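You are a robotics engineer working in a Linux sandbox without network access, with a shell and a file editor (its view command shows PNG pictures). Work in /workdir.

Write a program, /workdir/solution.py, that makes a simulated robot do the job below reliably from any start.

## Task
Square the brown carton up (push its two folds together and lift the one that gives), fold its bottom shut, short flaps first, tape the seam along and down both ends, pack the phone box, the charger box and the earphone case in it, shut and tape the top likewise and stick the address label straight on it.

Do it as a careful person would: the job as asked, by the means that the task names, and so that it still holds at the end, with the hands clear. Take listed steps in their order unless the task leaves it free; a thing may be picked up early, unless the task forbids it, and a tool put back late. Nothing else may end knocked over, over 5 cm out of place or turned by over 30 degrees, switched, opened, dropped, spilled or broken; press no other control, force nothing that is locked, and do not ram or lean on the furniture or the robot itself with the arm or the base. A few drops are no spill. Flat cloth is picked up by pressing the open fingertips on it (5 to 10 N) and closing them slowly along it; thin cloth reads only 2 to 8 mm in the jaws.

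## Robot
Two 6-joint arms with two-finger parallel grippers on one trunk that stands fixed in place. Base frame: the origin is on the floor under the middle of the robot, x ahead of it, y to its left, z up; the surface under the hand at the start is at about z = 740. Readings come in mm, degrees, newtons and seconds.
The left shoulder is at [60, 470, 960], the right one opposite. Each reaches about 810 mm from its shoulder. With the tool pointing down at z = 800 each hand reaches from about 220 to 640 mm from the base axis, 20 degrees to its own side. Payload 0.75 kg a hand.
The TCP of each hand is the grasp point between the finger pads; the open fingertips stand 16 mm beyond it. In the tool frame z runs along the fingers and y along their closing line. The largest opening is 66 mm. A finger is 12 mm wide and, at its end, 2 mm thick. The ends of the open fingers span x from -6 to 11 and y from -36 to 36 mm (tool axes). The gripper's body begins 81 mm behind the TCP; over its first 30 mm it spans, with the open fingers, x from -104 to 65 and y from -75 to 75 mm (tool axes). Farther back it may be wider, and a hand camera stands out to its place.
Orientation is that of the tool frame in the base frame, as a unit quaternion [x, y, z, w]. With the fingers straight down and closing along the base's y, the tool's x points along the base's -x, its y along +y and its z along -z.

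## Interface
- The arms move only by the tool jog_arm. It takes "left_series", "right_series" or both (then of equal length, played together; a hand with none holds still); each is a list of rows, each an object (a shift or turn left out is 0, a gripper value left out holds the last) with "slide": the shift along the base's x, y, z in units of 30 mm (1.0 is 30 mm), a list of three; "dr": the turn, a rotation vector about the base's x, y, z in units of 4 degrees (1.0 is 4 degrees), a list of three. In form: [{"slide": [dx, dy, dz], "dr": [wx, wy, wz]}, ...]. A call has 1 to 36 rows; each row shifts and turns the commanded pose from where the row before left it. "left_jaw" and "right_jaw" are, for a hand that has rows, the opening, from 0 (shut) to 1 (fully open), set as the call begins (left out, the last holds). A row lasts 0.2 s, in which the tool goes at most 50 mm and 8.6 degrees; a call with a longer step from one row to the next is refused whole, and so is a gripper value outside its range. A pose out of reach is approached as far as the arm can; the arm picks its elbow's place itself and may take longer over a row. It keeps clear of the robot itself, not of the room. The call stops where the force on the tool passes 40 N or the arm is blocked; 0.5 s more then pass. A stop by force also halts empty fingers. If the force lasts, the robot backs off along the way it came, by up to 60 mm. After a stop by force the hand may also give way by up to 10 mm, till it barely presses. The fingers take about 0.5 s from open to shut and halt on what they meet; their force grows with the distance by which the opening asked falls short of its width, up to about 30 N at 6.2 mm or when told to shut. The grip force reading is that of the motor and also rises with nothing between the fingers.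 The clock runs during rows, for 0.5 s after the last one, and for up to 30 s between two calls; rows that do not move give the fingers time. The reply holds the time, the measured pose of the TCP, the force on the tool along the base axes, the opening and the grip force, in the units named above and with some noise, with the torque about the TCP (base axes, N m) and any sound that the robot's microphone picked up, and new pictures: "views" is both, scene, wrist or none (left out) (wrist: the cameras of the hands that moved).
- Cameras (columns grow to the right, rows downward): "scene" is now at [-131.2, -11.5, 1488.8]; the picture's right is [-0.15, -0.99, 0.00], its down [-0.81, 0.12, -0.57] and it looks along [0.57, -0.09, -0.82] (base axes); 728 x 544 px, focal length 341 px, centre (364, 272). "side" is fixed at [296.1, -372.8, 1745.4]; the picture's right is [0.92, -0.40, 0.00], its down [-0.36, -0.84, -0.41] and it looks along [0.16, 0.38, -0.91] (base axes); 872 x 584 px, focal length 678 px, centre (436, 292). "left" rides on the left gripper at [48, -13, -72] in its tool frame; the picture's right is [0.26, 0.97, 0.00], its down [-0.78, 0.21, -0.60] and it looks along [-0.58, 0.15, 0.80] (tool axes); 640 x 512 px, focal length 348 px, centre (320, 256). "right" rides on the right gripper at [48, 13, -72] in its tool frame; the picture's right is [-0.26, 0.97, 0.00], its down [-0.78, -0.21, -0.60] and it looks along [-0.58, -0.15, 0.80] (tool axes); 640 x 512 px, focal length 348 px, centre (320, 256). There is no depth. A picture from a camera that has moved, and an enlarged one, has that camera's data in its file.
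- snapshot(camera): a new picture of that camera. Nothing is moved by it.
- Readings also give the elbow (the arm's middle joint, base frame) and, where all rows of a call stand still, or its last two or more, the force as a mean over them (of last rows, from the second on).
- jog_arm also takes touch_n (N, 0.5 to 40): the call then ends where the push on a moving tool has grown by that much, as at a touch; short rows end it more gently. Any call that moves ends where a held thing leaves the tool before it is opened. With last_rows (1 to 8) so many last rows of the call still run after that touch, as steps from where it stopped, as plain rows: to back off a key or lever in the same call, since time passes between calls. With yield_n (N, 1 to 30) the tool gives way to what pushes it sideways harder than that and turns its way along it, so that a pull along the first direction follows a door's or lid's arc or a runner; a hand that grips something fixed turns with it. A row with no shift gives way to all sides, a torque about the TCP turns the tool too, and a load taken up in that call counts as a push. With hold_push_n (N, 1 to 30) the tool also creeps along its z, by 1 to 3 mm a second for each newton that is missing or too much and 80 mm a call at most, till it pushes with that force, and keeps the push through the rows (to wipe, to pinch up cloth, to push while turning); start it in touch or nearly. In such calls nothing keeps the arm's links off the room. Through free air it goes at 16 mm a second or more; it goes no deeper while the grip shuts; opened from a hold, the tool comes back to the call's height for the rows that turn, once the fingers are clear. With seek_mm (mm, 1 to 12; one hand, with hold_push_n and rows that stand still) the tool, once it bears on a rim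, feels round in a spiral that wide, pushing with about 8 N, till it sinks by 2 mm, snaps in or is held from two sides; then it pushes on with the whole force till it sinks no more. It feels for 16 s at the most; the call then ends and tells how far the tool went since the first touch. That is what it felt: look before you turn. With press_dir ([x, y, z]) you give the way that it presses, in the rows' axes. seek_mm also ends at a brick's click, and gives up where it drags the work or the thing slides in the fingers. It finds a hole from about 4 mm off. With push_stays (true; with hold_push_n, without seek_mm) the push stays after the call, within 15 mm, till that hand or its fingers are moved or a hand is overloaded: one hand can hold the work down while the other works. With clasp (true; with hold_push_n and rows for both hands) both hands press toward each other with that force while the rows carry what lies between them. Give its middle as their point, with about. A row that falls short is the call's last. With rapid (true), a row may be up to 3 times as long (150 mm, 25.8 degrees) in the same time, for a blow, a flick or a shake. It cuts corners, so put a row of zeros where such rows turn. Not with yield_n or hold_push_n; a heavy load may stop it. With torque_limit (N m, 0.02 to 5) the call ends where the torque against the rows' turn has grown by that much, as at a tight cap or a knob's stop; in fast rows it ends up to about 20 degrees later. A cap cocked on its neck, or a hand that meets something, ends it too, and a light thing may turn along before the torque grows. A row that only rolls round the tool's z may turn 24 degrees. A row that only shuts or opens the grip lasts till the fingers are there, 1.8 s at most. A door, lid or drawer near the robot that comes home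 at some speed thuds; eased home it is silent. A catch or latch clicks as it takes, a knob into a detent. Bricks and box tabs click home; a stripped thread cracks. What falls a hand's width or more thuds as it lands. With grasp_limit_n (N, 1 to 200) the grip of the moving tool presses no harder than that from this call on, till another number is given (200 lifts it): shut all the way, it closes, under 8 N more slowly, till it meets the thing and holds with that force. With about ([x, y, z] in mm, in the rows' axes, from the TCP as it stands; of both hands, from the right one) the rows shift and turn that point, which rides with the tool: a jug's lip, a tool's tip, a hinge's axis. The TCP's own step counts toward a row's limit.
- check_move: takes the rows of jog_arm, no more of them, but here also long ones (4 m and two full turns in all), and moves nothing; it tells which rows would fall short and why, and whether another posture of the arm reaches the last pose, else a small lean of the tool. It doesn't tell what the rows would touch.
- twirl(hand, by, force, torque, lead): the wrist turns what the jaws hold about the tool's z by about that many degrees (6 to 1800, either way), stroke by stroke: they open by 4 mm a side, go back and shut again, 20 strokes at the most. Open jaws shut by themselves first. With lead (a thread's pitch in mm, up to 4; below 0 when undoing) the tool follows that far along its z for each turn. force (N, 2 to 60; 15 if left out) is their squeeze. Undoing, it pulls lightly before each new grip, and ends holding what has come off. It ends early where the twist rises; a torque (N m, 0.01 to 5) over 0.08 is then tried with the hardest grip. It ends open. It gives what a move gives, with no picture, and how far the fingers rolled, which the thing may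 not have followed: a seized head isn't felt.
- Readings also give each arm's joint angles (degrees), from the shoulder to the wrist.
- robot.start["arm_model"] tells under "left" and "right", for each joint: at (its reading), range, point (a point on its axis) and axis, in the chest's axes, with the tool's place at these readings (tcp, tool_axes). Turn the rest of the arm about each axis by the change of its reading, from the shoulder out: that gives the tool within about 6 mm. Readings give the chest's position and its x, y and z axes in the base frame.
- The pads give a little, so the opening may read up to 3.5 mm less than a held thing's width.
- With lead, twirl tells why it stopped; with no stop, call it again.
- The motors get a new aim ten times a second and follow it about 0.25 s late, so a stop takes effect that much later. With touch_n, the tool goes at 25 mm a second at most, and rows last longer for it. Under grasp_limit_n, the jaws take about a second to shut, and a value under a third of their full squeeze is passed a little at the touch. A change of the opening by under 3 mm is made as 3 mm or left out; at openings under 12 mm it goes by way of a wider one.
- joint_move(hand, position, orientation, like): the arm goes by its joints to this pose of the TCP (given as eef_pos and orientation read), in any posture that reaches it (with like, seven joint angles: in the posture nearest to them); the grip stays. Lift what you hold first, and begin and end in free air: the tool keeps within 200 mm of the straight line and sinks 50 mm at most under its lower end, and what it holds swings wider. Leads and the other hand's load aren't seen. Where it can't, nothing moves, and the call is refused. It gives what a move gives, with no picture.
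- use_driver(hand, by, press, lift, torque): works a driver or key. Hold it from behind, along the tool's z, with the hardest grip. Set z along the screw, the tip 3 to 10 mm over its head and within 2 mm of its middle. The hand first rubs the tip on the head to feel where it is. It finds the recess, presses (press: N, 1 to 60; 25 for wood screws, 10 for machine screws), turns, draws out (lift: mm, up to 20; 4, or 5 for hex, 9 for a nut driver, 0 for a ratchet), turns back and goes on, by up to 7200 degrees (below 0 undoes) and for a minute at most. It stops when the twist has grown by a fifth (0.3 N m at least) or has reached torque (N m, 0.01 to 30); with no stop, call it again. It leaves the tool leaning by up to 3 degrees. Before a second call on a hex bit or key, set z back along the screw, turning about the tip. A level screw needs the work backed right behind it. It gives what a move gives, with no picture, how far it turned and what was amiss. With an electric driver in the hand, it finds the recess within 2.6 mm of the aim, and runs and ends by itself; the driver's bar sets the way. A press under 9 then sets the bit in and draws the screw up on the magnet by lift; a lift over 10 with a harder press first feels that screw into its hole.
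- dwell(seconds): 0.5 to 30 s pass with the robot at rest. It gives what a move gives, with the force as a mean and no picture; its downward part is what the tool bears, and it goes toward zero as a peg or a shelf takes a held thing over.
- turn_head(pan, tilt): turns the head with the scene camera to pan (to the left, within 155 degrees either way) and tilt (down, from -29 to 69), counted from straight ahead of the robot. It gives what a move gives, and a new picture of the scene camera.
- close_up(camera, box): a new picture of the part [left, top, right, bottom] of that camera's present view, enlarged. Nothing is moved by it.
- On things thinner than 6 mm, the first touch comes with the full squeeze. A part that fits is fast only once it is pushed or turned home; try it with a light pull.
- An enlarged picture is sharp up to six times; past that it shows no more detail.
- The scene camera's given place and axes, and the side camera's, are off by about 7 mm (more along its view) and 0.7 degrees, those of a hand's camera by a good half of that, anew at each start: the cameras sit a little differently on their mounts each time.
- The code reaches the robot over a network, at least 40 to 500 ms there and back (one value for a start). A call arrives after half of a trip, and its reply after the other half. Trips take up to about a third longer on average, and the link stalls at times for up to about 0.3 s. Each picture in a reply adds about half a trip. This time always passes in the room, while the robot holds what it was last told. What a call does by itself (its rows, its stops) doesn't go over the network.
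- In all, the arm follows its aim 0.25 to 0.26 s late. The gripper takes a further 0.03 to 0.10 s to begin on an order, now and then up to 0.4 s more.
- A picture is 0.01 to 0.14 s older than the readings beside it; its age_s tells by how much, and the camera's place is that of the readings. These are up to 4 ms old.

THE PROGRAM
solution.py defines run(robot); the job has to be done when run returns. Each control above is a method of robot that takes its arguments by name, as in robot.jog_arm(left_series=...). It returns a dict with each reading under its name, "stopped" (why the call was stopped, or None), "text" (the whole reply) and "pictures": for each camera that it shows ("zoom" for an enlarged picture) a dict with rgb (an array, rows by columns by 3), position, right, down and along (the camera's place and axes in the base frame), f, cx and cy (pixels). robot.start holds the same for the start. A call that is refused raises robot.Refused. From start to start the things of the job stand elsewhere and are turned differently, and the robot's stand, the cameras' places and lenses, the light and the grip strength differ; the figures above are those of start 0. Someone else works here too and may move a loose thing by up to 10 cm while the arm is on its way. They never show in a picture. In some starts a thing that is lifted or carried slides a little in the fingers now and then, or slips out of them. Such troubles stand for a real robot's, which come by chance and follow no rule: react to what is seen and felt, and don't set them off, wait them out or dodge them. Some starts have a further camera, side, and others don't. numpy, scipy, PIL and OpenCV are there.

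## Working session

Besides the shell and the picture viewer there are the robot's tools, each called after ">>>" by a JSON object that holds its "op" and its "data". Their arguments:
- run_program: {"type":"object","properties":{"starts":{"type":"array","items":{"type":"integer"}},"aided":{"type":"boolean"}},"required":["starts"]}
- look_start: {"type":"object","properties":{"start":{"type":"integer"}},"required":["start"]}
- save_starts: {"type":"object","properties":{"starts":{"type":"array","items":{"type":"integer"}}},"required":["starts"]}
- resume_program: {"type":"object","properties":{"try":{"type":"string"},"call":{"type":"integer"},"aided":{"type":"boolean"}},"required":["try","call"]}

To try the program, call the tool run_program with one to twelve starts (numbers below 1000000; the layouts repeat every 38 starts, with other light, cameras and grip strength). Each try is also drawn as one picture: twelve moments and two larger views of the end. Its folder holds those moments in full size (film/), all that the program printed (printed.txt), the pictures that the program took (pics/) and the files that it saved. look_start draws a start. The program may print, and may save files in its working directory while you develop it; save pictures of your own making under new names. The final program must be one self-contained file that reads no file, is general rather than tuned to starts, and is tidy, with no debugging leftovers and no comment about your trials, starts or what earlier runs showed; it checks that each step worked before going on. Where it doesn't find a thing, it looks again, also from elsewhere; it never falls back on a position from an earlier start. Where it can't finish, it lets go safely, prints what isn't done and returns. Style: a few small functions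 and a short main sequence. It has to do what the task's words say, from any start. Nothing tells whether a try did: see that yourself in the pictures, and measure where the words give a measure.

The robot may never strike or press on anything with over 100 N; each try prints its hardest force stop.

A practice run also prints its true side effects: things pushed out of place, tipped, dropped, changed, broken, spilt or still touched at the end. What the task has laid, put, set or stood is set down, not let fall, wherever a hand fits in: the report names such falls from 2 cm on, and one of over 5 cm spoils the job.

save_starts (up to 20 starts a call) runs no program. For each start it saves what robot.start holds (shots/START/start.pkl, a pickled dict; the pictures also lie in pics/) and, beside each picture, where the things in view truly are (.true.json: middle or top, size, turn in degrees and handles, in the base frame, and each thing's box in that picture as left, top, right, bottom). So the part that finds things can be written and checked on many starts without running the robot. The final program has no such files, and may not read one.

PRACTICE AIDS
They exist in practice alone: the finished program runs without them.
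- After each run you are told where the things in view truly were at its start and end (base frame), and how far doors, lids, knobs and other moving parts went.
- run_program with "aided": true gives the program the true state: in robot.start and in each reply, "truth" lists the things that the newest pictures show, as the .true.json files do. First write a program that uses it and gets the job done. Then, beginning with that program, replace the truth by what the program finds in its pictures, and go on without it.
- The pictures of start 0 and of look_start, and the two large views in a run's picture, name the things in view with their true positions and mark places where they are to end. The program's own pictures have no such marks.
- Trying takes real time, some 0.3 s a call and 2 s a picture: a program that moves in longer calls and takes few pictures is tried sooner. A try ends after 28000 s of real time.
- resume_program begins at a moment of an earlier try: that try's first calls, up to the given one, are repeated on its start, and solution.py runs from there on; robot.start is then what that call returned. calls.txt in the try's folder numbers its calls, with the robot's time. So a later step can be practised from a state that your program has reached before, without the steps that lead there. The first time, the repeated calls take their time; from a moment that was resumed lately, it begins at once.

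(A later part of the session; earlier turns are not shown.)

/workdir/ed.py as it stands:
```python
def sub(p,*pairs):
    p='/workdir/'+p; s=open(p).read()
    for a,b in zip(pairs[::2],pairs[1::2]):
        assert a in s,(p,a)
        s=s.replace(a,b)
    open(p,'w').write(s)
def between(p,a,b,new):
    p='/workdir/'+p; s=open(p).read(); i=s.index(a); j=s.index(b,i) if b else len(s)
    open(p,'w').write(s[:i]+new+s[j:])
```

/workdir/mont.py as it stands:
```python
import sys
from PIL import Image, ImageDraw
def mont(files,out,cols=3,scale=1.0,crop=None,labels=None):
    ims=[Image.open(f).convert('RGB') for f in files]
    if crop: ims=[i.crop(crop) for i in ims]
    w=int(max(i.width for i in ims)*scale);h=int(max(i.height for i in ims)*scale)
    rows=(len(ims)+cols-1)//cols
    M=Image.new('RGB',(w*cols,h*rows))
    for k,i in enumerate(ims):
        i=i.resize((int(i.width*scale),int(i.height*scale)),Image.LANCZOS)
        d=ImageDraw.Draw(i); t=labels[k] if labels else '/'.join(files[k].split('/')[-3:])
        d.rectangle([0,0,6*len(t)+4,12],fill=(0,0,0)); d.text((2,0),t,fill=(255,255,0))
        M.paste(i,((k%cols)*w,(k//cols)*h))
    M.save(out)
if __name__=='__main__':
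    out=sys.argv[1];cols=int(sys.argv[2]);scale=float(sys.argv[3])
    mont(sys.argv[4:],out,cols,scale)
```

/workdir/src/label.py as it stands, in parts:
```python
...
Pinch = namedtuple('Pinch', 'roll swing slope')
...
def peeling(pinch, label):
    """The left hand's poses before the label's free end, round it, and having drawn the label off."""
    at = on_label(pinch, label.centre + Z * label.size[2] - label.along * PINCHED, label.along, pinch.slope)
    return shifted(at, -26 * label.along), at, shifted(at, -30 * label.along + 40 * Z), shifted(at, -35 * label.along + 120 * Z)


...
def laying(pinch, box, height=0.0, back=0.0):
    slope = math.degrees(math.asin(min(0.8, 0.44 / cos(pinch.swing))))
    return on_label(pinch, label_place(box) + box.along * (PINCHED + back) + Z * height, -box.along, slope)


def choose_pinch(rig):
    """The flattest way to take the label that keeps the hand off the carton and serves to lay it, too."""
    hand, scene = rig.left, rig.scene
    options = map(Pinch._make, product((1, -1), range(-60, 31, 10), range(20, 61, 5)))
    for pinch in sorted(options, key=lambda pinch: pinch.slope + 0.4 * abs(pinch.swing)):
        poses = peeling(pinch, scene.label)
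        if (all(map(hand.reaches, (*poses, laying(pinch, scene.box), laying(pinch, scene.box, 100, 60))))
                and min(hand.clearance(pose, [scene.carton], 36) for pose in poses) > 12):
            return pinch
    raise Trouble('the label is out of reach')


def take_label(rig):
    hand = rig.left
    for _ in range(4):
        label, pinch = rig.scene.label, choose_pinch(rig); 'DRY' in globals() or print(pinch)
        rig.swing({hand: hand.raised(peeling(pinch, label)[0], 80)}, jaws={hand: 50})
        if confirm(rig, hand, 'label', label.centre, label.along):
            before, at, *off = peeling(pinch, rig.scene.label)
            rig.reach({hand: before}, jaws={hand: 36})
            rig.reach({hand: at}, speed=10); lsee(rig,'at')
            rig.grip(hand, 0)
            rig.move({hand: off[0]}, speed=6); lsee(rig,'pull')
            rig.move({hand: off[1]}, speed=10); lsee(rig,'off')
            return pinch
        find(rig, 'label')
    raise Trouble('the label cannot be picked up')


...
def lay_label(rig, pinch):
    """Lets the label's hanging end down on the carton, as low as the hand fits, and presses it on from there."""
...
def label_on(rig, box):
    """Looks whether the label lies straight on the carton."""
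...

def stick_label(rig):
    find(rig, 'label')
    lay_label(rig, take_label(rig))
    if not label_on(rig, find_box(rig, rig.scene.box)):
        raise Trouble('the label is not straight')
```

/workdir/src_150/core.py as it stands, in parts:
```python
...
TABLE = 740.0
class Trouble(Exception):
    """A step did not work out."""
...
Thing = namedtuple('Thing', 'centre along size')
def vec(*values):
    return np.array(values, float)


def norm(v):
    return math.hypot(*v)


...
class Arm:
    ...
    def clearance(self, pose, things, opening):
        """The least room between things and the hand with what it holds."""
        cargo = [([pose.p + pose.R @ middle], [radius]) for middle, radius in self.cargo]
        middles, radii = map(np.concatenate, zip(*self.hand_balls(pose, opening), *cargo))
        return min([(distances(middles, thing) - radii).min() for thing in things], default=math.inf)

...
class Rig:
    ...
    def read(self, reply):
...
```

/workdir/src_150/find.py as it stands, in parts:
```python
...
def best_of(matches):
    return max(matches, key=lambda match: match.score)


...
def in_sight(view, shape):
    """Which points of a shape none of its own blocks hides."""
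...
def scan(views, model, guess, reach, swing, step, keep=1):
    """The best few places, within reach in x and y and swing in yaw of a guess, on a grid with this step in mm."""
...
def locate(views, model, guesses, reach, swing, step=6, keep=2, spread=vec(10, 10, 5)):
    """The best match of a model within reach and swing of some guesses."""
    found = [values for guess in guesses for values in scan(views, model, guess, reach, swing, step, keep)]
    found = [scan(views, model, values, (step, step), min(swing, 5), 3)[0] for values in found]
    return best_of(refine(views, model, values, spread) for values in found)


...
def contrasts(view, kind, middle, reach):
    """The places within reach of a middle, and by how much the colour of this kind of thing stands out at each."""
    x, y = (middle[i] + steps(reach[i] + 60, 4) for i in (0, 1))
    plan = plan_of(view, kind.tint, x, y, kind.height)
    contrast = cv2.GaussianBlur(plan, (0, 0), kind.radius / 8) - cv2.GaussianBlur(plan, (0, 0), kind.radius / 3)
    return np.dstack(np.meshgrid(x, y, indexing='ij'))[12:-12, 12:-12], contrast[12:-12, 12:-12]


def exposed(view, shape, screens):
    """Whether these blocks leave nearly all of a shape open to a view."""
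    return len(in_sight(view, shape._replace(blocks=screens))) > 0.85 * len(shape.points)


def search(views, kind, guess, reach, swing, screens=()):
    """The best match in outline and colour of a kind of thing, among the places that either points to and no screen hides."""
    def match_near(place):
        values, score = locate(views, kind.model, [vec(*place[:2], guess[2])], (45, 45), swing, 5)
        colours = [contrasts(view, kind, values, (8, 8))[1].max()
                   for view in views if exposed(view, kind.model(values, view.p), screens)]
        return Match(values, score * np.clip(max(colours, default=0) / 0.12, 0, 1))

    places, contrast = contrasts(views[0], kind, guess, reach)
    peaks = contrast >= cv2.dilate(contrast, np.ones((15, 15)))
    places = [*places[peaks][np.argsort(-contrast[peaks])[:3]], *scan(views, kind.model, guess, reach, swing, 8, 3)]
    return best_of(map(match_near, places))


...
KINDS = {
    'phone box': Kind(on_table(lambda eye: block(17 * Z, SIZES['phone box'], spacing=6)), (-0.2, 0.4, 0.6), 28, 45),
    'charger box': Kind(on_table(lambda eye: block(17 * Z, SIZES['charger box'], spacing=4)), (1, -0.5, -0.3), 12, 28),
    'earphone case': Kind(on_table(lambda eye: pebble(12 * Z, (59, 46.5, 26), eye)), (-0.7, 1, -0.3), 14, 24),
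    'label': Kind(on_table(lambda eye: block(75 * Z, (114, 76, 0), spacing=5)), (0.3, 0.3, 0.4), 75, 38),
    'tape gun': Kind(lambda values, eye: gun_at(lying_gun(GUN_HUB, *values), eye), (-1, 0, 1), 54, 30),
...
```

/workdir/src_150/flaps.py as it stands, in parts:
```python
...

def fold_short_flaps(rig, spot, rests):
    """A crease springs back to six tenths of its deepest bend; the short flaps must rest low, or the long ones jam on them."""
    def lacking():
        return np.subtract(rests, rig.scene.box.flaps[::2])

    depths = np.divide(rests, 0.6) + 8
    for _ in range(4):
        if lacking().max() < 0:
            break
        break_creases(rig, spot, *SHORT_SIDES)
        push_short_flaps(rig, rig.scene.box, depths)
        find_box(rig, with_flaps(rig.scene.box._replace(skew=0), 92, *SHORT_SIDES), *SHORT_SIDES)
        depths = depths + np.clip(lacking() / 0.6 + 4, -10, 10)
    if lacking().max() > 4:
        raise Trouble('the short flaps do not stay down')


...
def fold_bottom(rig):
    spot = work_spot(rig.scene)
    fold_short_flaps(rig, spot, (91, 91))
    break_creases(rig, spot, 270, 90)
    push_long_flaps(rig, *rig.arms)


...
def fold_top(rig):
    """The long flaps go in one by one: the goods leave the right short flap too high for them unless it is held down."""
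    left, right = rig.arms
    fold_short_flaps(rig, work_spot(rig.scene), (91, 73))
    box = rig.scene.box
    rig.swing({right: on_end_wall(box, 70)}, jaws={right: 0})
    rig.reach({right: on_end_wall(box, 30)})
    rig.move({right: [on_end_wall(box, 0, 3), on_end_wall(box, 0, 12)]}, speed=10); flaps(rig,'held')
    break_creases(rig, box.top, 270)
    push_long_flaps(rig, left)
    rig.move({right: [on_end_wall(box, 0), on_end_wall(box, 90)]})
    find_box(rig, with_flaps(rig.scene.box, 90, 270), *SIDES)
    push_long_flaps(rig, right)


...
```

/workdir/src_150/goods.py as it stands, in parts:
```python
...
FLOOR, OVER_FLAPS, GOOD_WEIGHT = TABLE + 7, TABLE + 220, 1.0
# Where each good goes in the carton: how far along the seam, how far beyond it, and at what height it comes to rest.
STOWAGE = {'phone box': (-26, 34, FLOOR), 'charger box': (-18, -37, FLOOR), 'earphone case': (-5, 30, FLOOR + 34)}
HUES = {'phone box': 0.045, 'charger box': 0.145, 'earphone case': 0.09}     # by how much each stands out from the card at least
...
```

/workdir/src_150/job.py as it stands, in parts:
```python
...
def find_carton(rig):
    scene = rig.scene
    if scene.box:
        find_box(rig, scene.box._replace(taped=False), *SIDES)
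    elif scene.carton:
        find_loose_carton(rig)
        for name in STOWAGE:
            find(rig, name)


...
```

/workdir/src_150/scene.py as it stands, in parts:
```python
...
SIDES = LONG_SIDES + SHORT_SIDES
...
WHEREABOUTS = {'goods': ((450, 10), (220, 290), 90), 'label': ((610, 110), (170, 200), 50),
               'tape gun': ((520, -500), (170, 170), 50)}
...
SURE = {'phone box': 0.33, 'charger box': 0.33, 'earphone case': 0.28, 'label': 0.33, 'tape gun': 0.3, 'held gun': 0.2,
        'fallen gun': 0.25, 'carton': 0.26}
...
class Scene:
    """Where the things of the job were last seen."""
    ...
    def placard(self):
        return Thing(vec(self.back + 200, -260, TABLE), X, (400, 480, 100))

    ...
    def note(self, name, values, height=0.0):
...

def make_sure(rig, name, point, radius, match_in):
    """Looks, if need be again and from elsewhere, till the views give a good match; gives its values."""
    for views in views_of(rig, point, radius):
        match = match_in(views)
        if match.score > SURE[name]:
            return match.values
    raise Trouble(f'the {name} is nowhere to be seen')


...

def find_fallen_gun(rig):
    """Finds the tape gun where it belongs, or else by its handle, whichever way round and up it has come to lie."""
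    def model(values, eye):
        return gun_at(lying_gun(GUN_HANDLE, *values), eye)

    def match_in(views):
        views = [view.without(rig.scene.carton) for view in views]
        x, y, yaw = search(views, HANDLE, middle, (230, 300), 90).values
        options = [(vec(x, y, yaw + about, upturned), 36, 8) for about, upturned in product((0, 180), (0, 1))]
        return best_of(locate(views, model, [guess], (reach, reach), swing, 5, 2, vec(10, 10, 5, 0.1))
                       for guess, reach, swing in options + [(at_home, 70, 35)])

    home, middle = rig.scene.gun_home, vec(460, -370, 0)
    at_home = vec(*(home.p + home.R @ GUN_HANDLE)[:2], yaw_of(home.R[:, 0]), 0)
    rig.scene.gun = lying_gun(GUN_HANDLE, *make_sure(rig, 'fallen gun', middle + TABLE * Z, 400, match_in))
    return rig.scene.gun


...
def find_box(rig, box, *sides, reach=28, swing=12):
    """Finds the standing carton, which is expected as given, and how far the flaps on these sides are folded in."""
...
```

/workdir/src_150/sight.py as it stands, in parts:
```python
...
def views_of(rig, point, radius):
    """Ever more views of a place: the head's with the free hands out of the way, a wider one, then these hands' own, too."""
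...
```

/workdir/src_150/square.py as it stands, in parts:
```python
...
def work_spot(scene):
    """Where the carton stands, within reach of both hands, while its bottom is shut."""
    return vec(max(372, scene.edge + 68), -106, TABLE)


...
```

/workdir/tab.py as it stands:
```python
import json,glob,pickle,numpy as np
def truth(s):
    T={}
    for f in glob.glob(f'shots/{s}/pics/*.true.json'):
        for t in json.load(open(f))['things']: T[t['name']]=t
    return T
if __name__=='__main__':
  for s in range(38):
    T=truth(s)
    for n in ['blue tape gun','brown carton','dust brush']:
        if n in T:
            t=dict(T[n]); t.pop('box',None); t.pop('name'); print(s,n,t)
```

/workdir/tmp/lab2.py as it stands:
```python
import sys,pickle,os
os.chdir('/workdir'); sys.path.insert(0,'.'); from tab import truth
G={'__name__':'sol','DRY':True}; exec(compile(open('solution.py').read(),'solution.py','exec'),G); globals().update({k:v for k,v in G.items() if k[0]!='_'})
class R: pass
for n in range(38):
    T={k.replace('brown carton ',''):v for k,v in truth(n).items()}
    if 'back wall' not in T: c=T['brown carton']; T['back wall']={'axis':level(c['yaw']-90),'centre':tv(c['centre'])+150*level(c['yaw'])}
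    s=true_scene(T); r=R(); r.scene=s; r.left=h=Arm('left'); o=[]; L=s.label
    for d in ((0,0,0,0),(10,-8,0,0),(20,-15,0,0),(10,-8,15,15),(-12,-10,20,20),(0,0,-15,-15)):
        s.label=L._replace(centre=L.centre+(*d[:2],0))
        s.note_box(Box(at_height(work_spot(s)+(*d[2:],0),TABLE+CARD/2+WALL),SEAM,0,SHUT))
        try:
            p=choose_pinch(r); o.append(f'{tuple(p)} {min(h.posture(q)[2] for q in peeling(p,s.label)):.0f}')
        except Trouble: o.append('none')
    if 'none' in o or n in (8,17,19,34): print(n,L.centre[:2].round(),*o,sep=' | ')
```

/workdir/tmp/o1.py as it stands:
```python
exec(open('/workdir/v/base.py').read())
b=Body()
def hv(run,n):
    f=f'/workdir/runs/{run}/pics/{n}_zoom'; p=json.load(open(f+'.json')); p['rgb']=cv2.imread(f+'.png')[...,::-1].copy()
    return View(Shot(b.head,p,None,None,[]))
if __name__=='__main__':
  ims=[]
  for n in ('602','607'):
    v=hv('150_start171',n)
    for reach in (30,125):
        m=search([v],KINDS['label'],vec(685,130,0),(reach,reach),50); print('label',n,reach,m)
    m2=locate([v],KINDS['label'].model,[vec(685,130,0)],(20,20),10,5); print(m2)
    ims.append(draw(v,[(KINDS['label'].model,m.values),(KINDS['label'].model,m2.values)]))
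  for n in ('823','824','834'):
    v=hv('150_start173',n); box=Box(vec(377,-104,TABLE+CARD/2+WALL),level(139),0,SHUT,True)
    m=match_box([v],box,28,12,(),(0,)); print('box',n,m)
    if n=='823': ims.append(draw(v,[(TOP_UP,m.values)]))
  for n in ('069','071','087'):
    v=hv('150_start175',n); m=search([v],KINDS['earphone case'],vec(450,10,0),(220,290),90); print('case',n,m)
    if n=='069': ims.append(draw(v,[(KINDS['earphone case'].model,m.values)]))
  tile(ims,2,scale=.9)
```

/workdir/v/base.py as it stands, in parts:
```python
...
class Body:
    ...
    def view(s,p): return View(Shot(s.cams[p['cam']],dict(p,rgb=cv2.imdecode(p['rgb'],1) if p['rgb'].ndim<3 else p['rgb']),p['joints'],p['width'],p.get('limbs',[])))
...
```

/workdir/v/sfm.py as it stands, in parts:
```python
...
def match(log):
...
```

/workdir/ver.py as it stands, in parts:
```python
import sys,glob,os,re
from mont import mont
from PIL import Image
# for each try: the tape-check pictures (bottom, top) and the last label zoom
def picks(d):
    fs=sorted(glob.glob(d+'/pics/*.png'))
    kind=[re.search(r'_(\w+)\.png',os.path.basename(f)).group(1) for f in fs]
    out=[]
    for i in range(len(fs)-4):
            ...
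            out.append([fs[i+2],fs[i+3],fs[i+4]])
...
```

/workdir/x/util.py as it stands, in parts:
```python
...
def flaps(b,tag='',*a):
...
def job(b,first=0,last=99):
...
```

View /workdir/tmp/a.png

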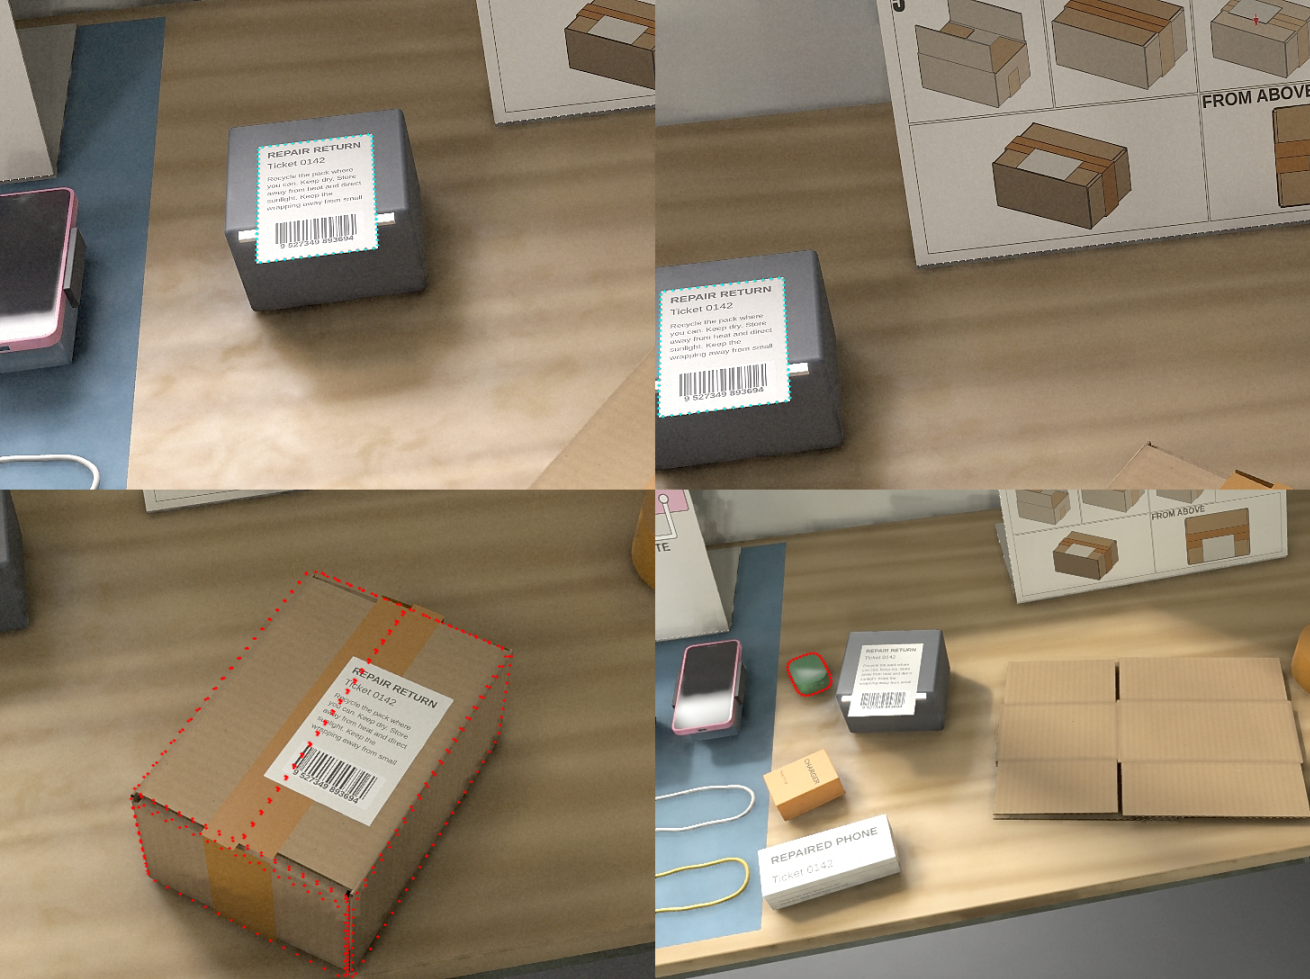

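```bash
cd /workdir && cat > tmp/e.py <<'EOF'
from ed import *
between('src/find.py', "def exposed(", "def search(", '''def exposed(view, shape, screens):
    """Whether nearly all of a shape is within a view's picture, and not behind these blocks."""
    pixels = view.pixels(shape.points[in_sight(view, shape._replace(blocks=screens))])
    return np.all((pixels > 0) & (pixels < view.rgb.shape[1::-1]), axis=1).sum() > 0.85 * len(shape.points)


''')
between('src/scene.py', "def make_sure(", "def find_fallen_gun(", '''def make_sure(rig, name, point, radius, match_in, least=0.7):
    """Looks, if need be again and from elsewhere, till the views give a good match; gives its values.

    In poor light a fair one, with at least this part of the score, will do if several looks agree on it.
    """
    seen = []
    for views in views_of(rig, point, radius):
        seen.append(match_in(views))
        if seen[-1].score > SURE[name]:
            return seen[-1].values
    values, score = best_of(seen)
    if score > least * SURE[name] and sum(norm(match.values[:2] - values[:2]) < 12 for match in seen) > len(seen) / 2:
        return values
    raise Trouble(f'the {name} is nowhere to be seen')


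def find(rig, name):
    """Finds a good, the label or the tape gun: near where it was last, or else wherever such a thing may lie."""
    def look_within(middle, reach, **options):
        def match_in(views):
            return search(views, KINDS[name], vec(*middle, 0), reach, swing, screens)

        rig.scene.note(name, make_sure(rig, name, vec(*middle, TABLE + 30), max(reach) + 110, match_in, **options))

    screens = () if name == 'tape gun' else rig.scene.screens()
    *area, swing = WHEREABOUTS['goods' if name in STOWAGE else name]
    if name in rig.scene.places:
        with suppress(Trouble):
            return look_within(rig.scene.places[name][:2], (125, 125), least=1)
    look_within(*area)


''')
sub('src/scene.py', "return Thing(vec(self.back + 200, -260, TABLE), X, (400, 480, 100))", "return Thing(vec(self.back + 200, self.mat - 480, TABLE), X, (400, 500, 100))")
sub('src/goods.py', "'earphone case': (-5, 30, FLOOR + 34)", "'earphone case': (0, 30, FLOOR + 34)")
sub('src/flaps.py', "def fold_short_flaps(rig, spot, rests):", "def fold_short_flaps(rig, spot, rests, depths):",
    "    depths = np.divide(rests, 0.6) + 8\n", "",
    "fold_short_flaps(rig, spot, (91, 91))", "fold_short_flaps(rig, spot, (91, 91), (160, 160))",
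    "fold_short_flaps(rig, work_spot(rig.scene), (91, 73))", "fold_short_flaps(rig, work_spot(rig.scene), (91, 58), (160, 130))")
between('src/label.py', "def choose_pinch(", "def take_label(", '''def choose_pinch(rig):
    """The flattest way to take the label that keeps the hand off the carton and serves to lay it, too."""
    def room(pinch):
        poses = peeling(pinch, scene.label)
        if not all(map(hand.reaches, (*poses, laying(pinch, scene.box), laying(pinch, scene.box, 100, 60)))):
            return -math.inf
        return min(12, *(hand.clearance(pose, [scene.carton], 36) for pose in poses))

    hand, scene = rig.left, rig.scene
    options = map(Pinch._make, product((1, -1), range(-60, 31, 10), range(20, 61, 5)))
    best = max(sorted(options, key=lambda pinch: pinch.slope + 0.4 * abs(pinch.swing)), key=room)
    if room(best) < 0:
        raise Trouble('the label is out of reach')
    return best


''')
between('src/label.py', "def stick_label(", "", '''def stick_label(rig):
    lay_label(rig, take_label(rig))
    with suppress(Trouble):
        find_box(rig, rig.scene.box)
    if not label_on(rig, rig.scene.box):
        raise Trouble('the label is not straight')
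''')
sub('src/job.py', """    if scene.box:
        find_box(rig, scene.box._replace(taped=False), *SIDES)""", """    if scene.box:
        find_box(rig, scene.box._replace(taped=False), *SIDES)""")
EOF
PYTHONPATH=. python3 tmp/e.py; ./mk.py x/m1.py; python3 tmp/lab2.py; cat > tmp/o2.py <<'EOF'
import sys,pickle,os
os.chdir('/workdir'); sys.path.insert(0,'.'); from tab import truth
import json,glob
for n in range(38):
    T=truth(n); l=T.get('carton leaflet'); a=T['address label']; lead=T.get('yellow test lead',{'centre':[325,386]})['centre']
    print(n,'mat',lead[1]-121,'label',a['centre'][:2],'leaflet',l and (l['centre'],l['size'],l['yaw']))
EOF
python3 tmp/o2.py
```

```text
dry 25 ok 440 (l views_of 41/95/15) (l lay_label 92/28/163)
8 | [558.   1.] | (1, -60, 45) 90 | (1, -60, 45) 86 | (-1, -60, 45) 83 | (1, -60, 45) 86 | none | (-1, -40, 30) 88
17 | [556.   3.] | (1, -10, 30) 86 | (1, -10, 30) 82 | (1, -10, 30) 78 | (-1, -50, 20) 89 | (1, -60, 20) 89 | (1, -10, 30) 86
19 | [685. 130.] | (1, 0, 20) 75 | (1, 0, 20) 71 | (1, 0, 20) 66 | (1, 0, 20) 71 | (1, 0, 20) 76 | (1, 0, 20) 75
34 | [585.  30.] | (-1, -30, 20) 93 | (-1, -10, 25) 76 | (-1, -30, 20) 86 | (-1, -30, 25) 89 | (1, -30, 30) 92 | (-1, -10, 20) 81
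0 mat 265.0 label [587.0, 176.0] leaflet None
1 mat 265.0 label [611.0, 140.0] leaflet None
2 mat 265.0 label [629.0, 101.0] leaflet None
3 mat 215.0 label [591.0, 87.0] leaflet None
4 mat 265.0 label [616.0, 122.0] leaflet None
5 mat 265.0 label [604.0, 146.0] leaflet None
6 mat 266.0 label [585.0, 89.0] leaflet None
7 mat 265.0 label [629.0, 109.0] leaflet None
8 mat 166.0 label [558.0, 1.0] leaflet None
9 mat 265.0 label [625.0, 103.0] leaflet None
10 mat 265.0 label [583.0, 108.0] leaflet None
11 mat 265.0 label [561.0, 123.0] leaflet None
12 mat 265.0 label [585.0, 130.0] leaflet None
13 mat 266.0 label [561.0, 189.0] leaflet None
14 mat 215.0 label [610.0, 115.0] leaflet None
15 mat 265.0 label [590.0, 89.0] leaflet None
16 mat 266.0 label [593.0, 107.0] leaflet None
17 mat 265 label [556.0, 3.0] leaflet None
18 mat 265.0 label [625.0, 133.0] leaflet None
19 mat 266.0 label [685.0, 130.0] leaflet None
20 mat 215.0 label [635.0, 80.0] leaflet None
21 mat 265.0 label [608.0, 164.0] leaflet None
22 mat 165.0 label [585.0, 30.0] leaflet None
23 mat 265.0 label [522.0, 107.0] leaflet None
24 mat 265.0 label [562.0, 104.0] leaflet None
25 mat 215.0 label [585.0, 80.0] leaflet None
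26 mat 215.0 label [635.0, 80.0] leaflet None
27 mat 265 label [523.0, 217.0] leaflet None
28 mat 266.0 label [617.0, 109.0] leaflet None
29 mat 215.0 label [635.0, 80.0] leaflet None
30 mat 215.0 label [585.0, 80.0] leaflet None
31 mat 265.0 label [632.0, 129.0] leaflet None
32 mat 265 label [582.0, 89.0] leaflet None
33 mat 265.0 label [561.0, 208.0] leaflet None
34 mat 166.0 label [585.0, 30.0] leaflet None
35 mat 215.0 label [653.0, 78.0] leaflet None
36 mat 265.0 label [604.0, 99.0] leaflet None
37 mat 165.0 label [620.0, 63.0] leaflet None
```

```bash
cd /workdir && cat > tmp/e.py <<'EOF'
from ed import *
sub('src/scene.py', "return Thing(vec(self.back + 200, self.mat - 480, TABLE), X, (400, 500, 100))", "return Thing(vec(self.back + 200, -260, TABLE), X, (400, 480, 100))")
EOF
PYTHONPATH=. python3 tmp/e.py; ./mk.py x/m1.py; cat > tmp/o3.py <<'EOF'
# survey + later finds on the clean runs' head zooms (errors 0): scores of all kinds
exec(open('/workdir/tmp/o1.py').read().split("if __name__")[0])
import re
from multiprocessing import Pool
def one(run):
    fs=sorted(glob.glob(f'/workdir/runs/{run}/pics/*.png')); names=[f.split('/')[-1][:-4] for f in fs]
    i=[k for k,n in enumerate(names) if n.endswith('scene')][2]
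    zs=[n[:3] for n in names[i+1:i+12] if n.endswith('zoom')]
    out=[]; s=Scene(); s.back=660
    for name in KINDS:
        mid,reach,swing=WHEREABOUTS['goods' if name in STOWAGE else name]
        vs=[hv(run,z) for z in zs]
        v=min(vs[:9],key=lambda v:round(norm(v.pixels(vec(*mid,770))-(364,272))/40)+abs(math.log((max(reach)+110)*v.f/norm(vec(*mid,770)-v.p)/364))*10)
        m=search([v],KINDS[name],vec(*mid,0),reach,swing,() if 'gun' in name else s.screens())
        out.append(f'{name[:4]} {m.values[0]:.0f},{m.values[1]:.0f} {m.score*100:.0f}')
    return run+' '+' | '.join(out)
runs=[r.split('/')[-1] for r in sorted(glob.glob('/workdir/runs/150_*')+glob.glob('/workdir/runs/146_*'))]
with Pool(2) as p:
    for r in p.imap(one,runs): print(r,flush=True)
EOF
time python3 tmp/o3.py
```

```text
dry 25 ok 440 (l views_of 41/95/15) (l lay_label 92/28/163)
146_start116 phon 356,128 50 | char 515,184 55 | earp 479,60 31 | labe 635,98 45 | tape 545,-481 42
146_start119 phon 301,140 52 | char 420,209 50 | earp 482,86 40 | labe 607,148 57 | tape 559,-509 47
146_start120 phon 407,99 50 | char 517,-85 47 | earp 372,214 43 | labe 597,93 50 | tape 463,-433 44
146_start122 phon 409,-26 54 | char 400,122 55 | earp 504,132 38 | labe 563,0 49 | tape 528,-586 46
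146_start125 phon 346,140 47 | char 520,217 46 | earp 341,28 45 | labe 576,110 45 | tape 507,-518 45
146_start127 phon 308,108 50 | char 343,229 50 | earp 414,96 36 | labe 553,183 57 | tape 543,-485 55
146_start130 phon 320,176 48 | char 439,66 50 | earp 431,223 36 | labe 596,127 53 | tape 511,-424 57
146_start131 phon 333,82 42 | char 450,106 46 | earp 616,141 32 | labe 553,4 54 | tape 531,-598 37
146_start132 phon 363,151 50 | char 481,195 47 | earp 490,114 35 | labe 628,134 66 | tape 492,-509 50
146_start134 phon 372,143 48 | char 515,133 43 | earp 519,53 35 | labe 633,76 59 | tape 541,-531 48
146_start148 phon 324,29 53 | char 438,-2 53 | earp 613,-80 39 | labe 591,29 54 | tape 506,-587 48
146_start149 phon 308,268 23 | char 558,13 46 | earp 456,-20 46 | labe 655,72 58 | tape 574,-546 45
150_start160 phon 416,-50 56 | char 403,96 49 | earp 507,108 37 | labe 570,-21 45 | tape 552,-618 31
150_start165 phon 325,109 51 | char 360,231 53 | earp 434,98 43 | labe 574,187 42 | tape 564,-492 48
150_start169 phon 338,91 49 | char 457,115 46 | earp 627,153 31 | labe 563,13 51 | tape 540,-590 38
150_start171 phon 418,120 47 | char 479,235 46 | earp 590,237 35 | labe 681,117 57 | tape 592,-490 41
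150_start173 phon 311,112 42 | char 406,125 40 | earp 618,-83 28 | labe 591,154 51 | tape 542,-437 39
150_start175 phon 315,173 48 | char 423,204 53 | earp 606,204 28 | labe 518,93 56 | tape 698,-344 3
150_start176 phon 360,116 50 | char 505,251 54 | earp 494,79 32 | labe 578,105 48 | tape 523,-482 43
150_start177 phon 324,86 54 | char 401,159 49 | earp 617,-34 35 | labe 594,89 43 | tape 514,-535 44
150_start178 phon 420,172 40 | char 576,186 52 | earp 494,38 46 | labe 619,71 56 | tape 538,-537 53
150_start179 phon 294,125 52 | char 410,194 49 | earp 430,92 39 | labe 528,210 56 | tape 505,-428 54
150_start186 phon 330,39 51 | char 446,10 55 | earp 625,-68 33 | labe 600,43 38 | tape 520,-582 43
150_start188 phon 311,106 49 | char 466,160 52 | earp 406,71 39 | labe 604,101 54 | tape 515,-458 53
real	3m14.369s
user	6m11.222s
sys	0m6.320s
```

```bash
cd /workdir && python3 -c "
from tab import truth
T=truth(35); print(T['phone box'])"; ls runs/146_start149/pics | grep png | sed -n 26,44p | tr '\n' ' '; P=runs/146_start149/pics; python3 mont.py tmp/a.png 3 0.6 $(ls $P/*zoom.png | sed -n 4,12p)
```

```text
{'name': 'phone box', 'centre': [354.0, 110.0, 757.0], 'size': [140.0, 58.0, 34.0], 'yaw': -106.0, 'tilt': 0, 'foot_top_z': [740.0, 774.0], 'box': [215, 31, 384, 178]}
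057_right.png 060_right.png 062_right.png 066_scene.png 067_zoom.png 068_zoom.png 069_zoom.png 071_zoom.png 072_zoom.png 073_zoom.png 077_left.png 082_left.png 101_zoom.png 104_right.png 109_right.png 128_zoom.png 131_left.png 134_left.png 154_zoom.png 
```

View /workdir/tmp/a.png

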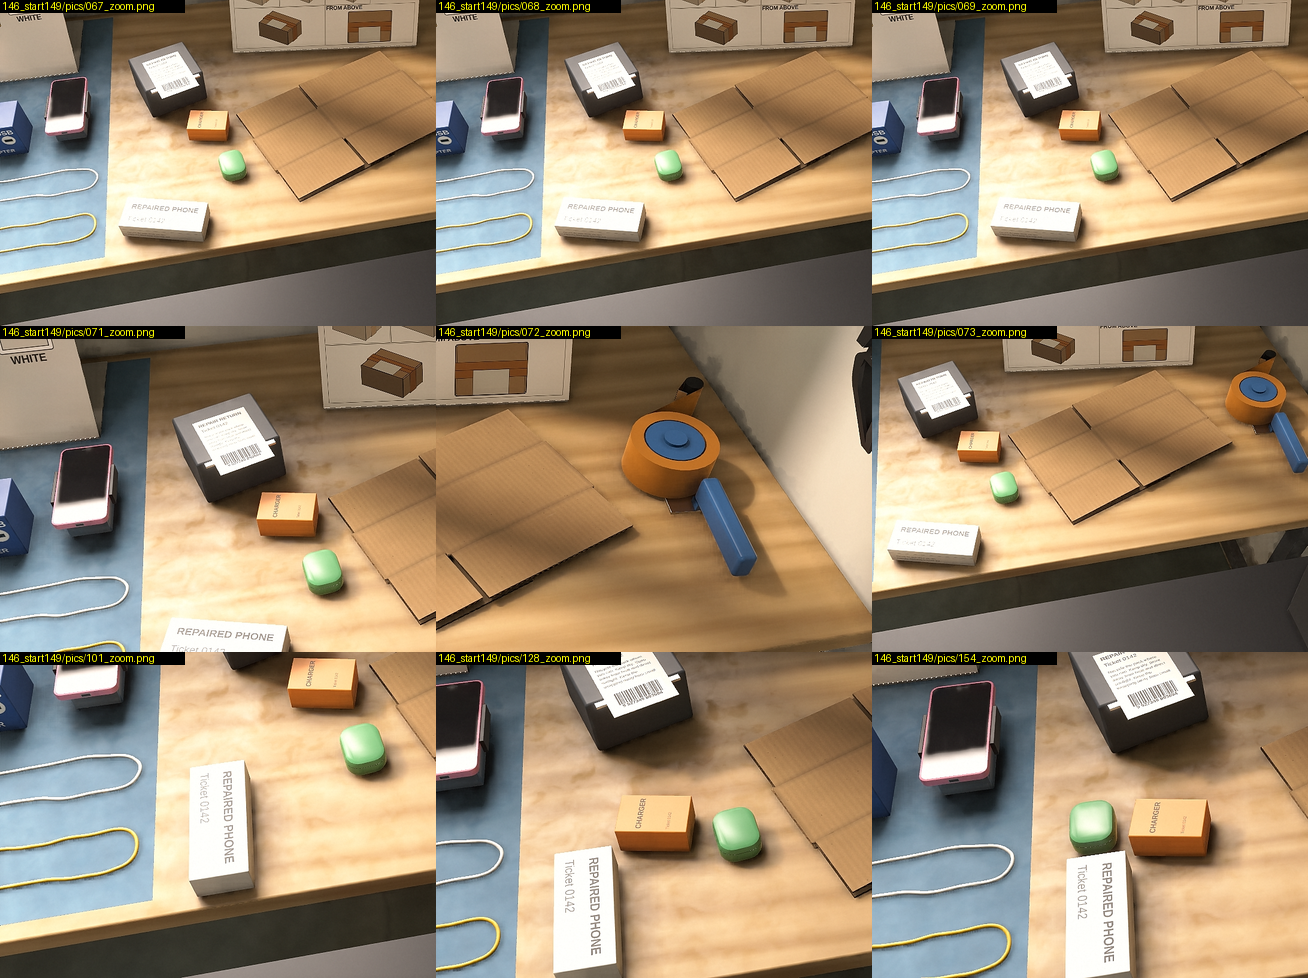

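```bash
cd /workdir && cat > tmp/o4.py <<'EOF'
exec(open('/workdir/tmp/o1.py').read().split("if __name__")[0])
v=hv('146_start149','067'); k=KINDS['phone box']; s=Scene(); s.back=660
print(search([v],k,vec(450,10,0),(220,290),90,s.screens()))
m=locate([v],k.model,[vec(354,110,-106)],(20,20),10,5); print(m,contrasts(v,k,m.values,(8,8))[1].max())
places,c=contrasts(v,k,vec(450,10,0),(220,290)); pk=c>=cv2.dilate(c,np.ones((15,15))); o=np.argsort(-c[pk])[:6]; print(places[pk][o],c[pk][o])
print(scan([v],k.model,vec(450,10,0),(220,290),90,8,6))
EOF
python3 tmp/o4.py
```

```text
Match(values=array([307.67, 267.97,  89.74]), score=np.float64(0.2312262119391026))
Match(values=array([ 359.8 ,  105.17, -105.9 ]), score=np.float64(0.40478321629711705)) 0.17415905
[[ 682.     73.64]
 [ 322.    -45.68]
 [ 318.   -224.66]
 [ 358.     77.61]
 [ 314.    312.27]
 [ 318.    212.84]] [0.37 0.28 0.27 0.25 0.24 0.24]
[array([654.29, 284.32,   0.  ]), array([308.57, 292.16,  90.  ]), array([308.57, 292.16, -90.  ]), array([308.57, 268.65,  90.  ]), array([308.57, 268.65, -90.  ]), array([ 418.57, -178.11,  -67.5 ])]
```

```bash
cd /workdir && cat > tmp/e.py <<'EOF'
from ed import *
sub('src/find.py', "np.argsort(-contrast[peaks])[:3]]", "np.argsort(-contrast[peaks])[:5]]")
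EOF
PYTHONPATH=. python3 tmp/e.py; ./mk.py x/m1.py; ./dryall.sh; ./final.py && rm -rf src_151 && cp -r src src_151 && cp solution.py tmp/solution_151.py
python3 ver.py runs/150_start17[5-9] runs/150_start18? runs/150_start16[59]
```

```text
dry 25 ok 440 (l views_of 41/95/15) (l lay_label 92/28/163)
l views_of x38 41/95/15; l lay_label x12 77/28/164; l push_short_flaps x1 43/58/10;
done
unused ['_', '__init__']
undefined []
local model {'eye'}
2491 lines; 0 over 130; []
runs/150_start175 4
runs/150_start176 3
runs/150_start177 2
runs/150_start178 2
runs/150_start179 2
runs/150_start186 2
runs/150_start188 2
runs/150_start165 2
runs/150_start169 2
```

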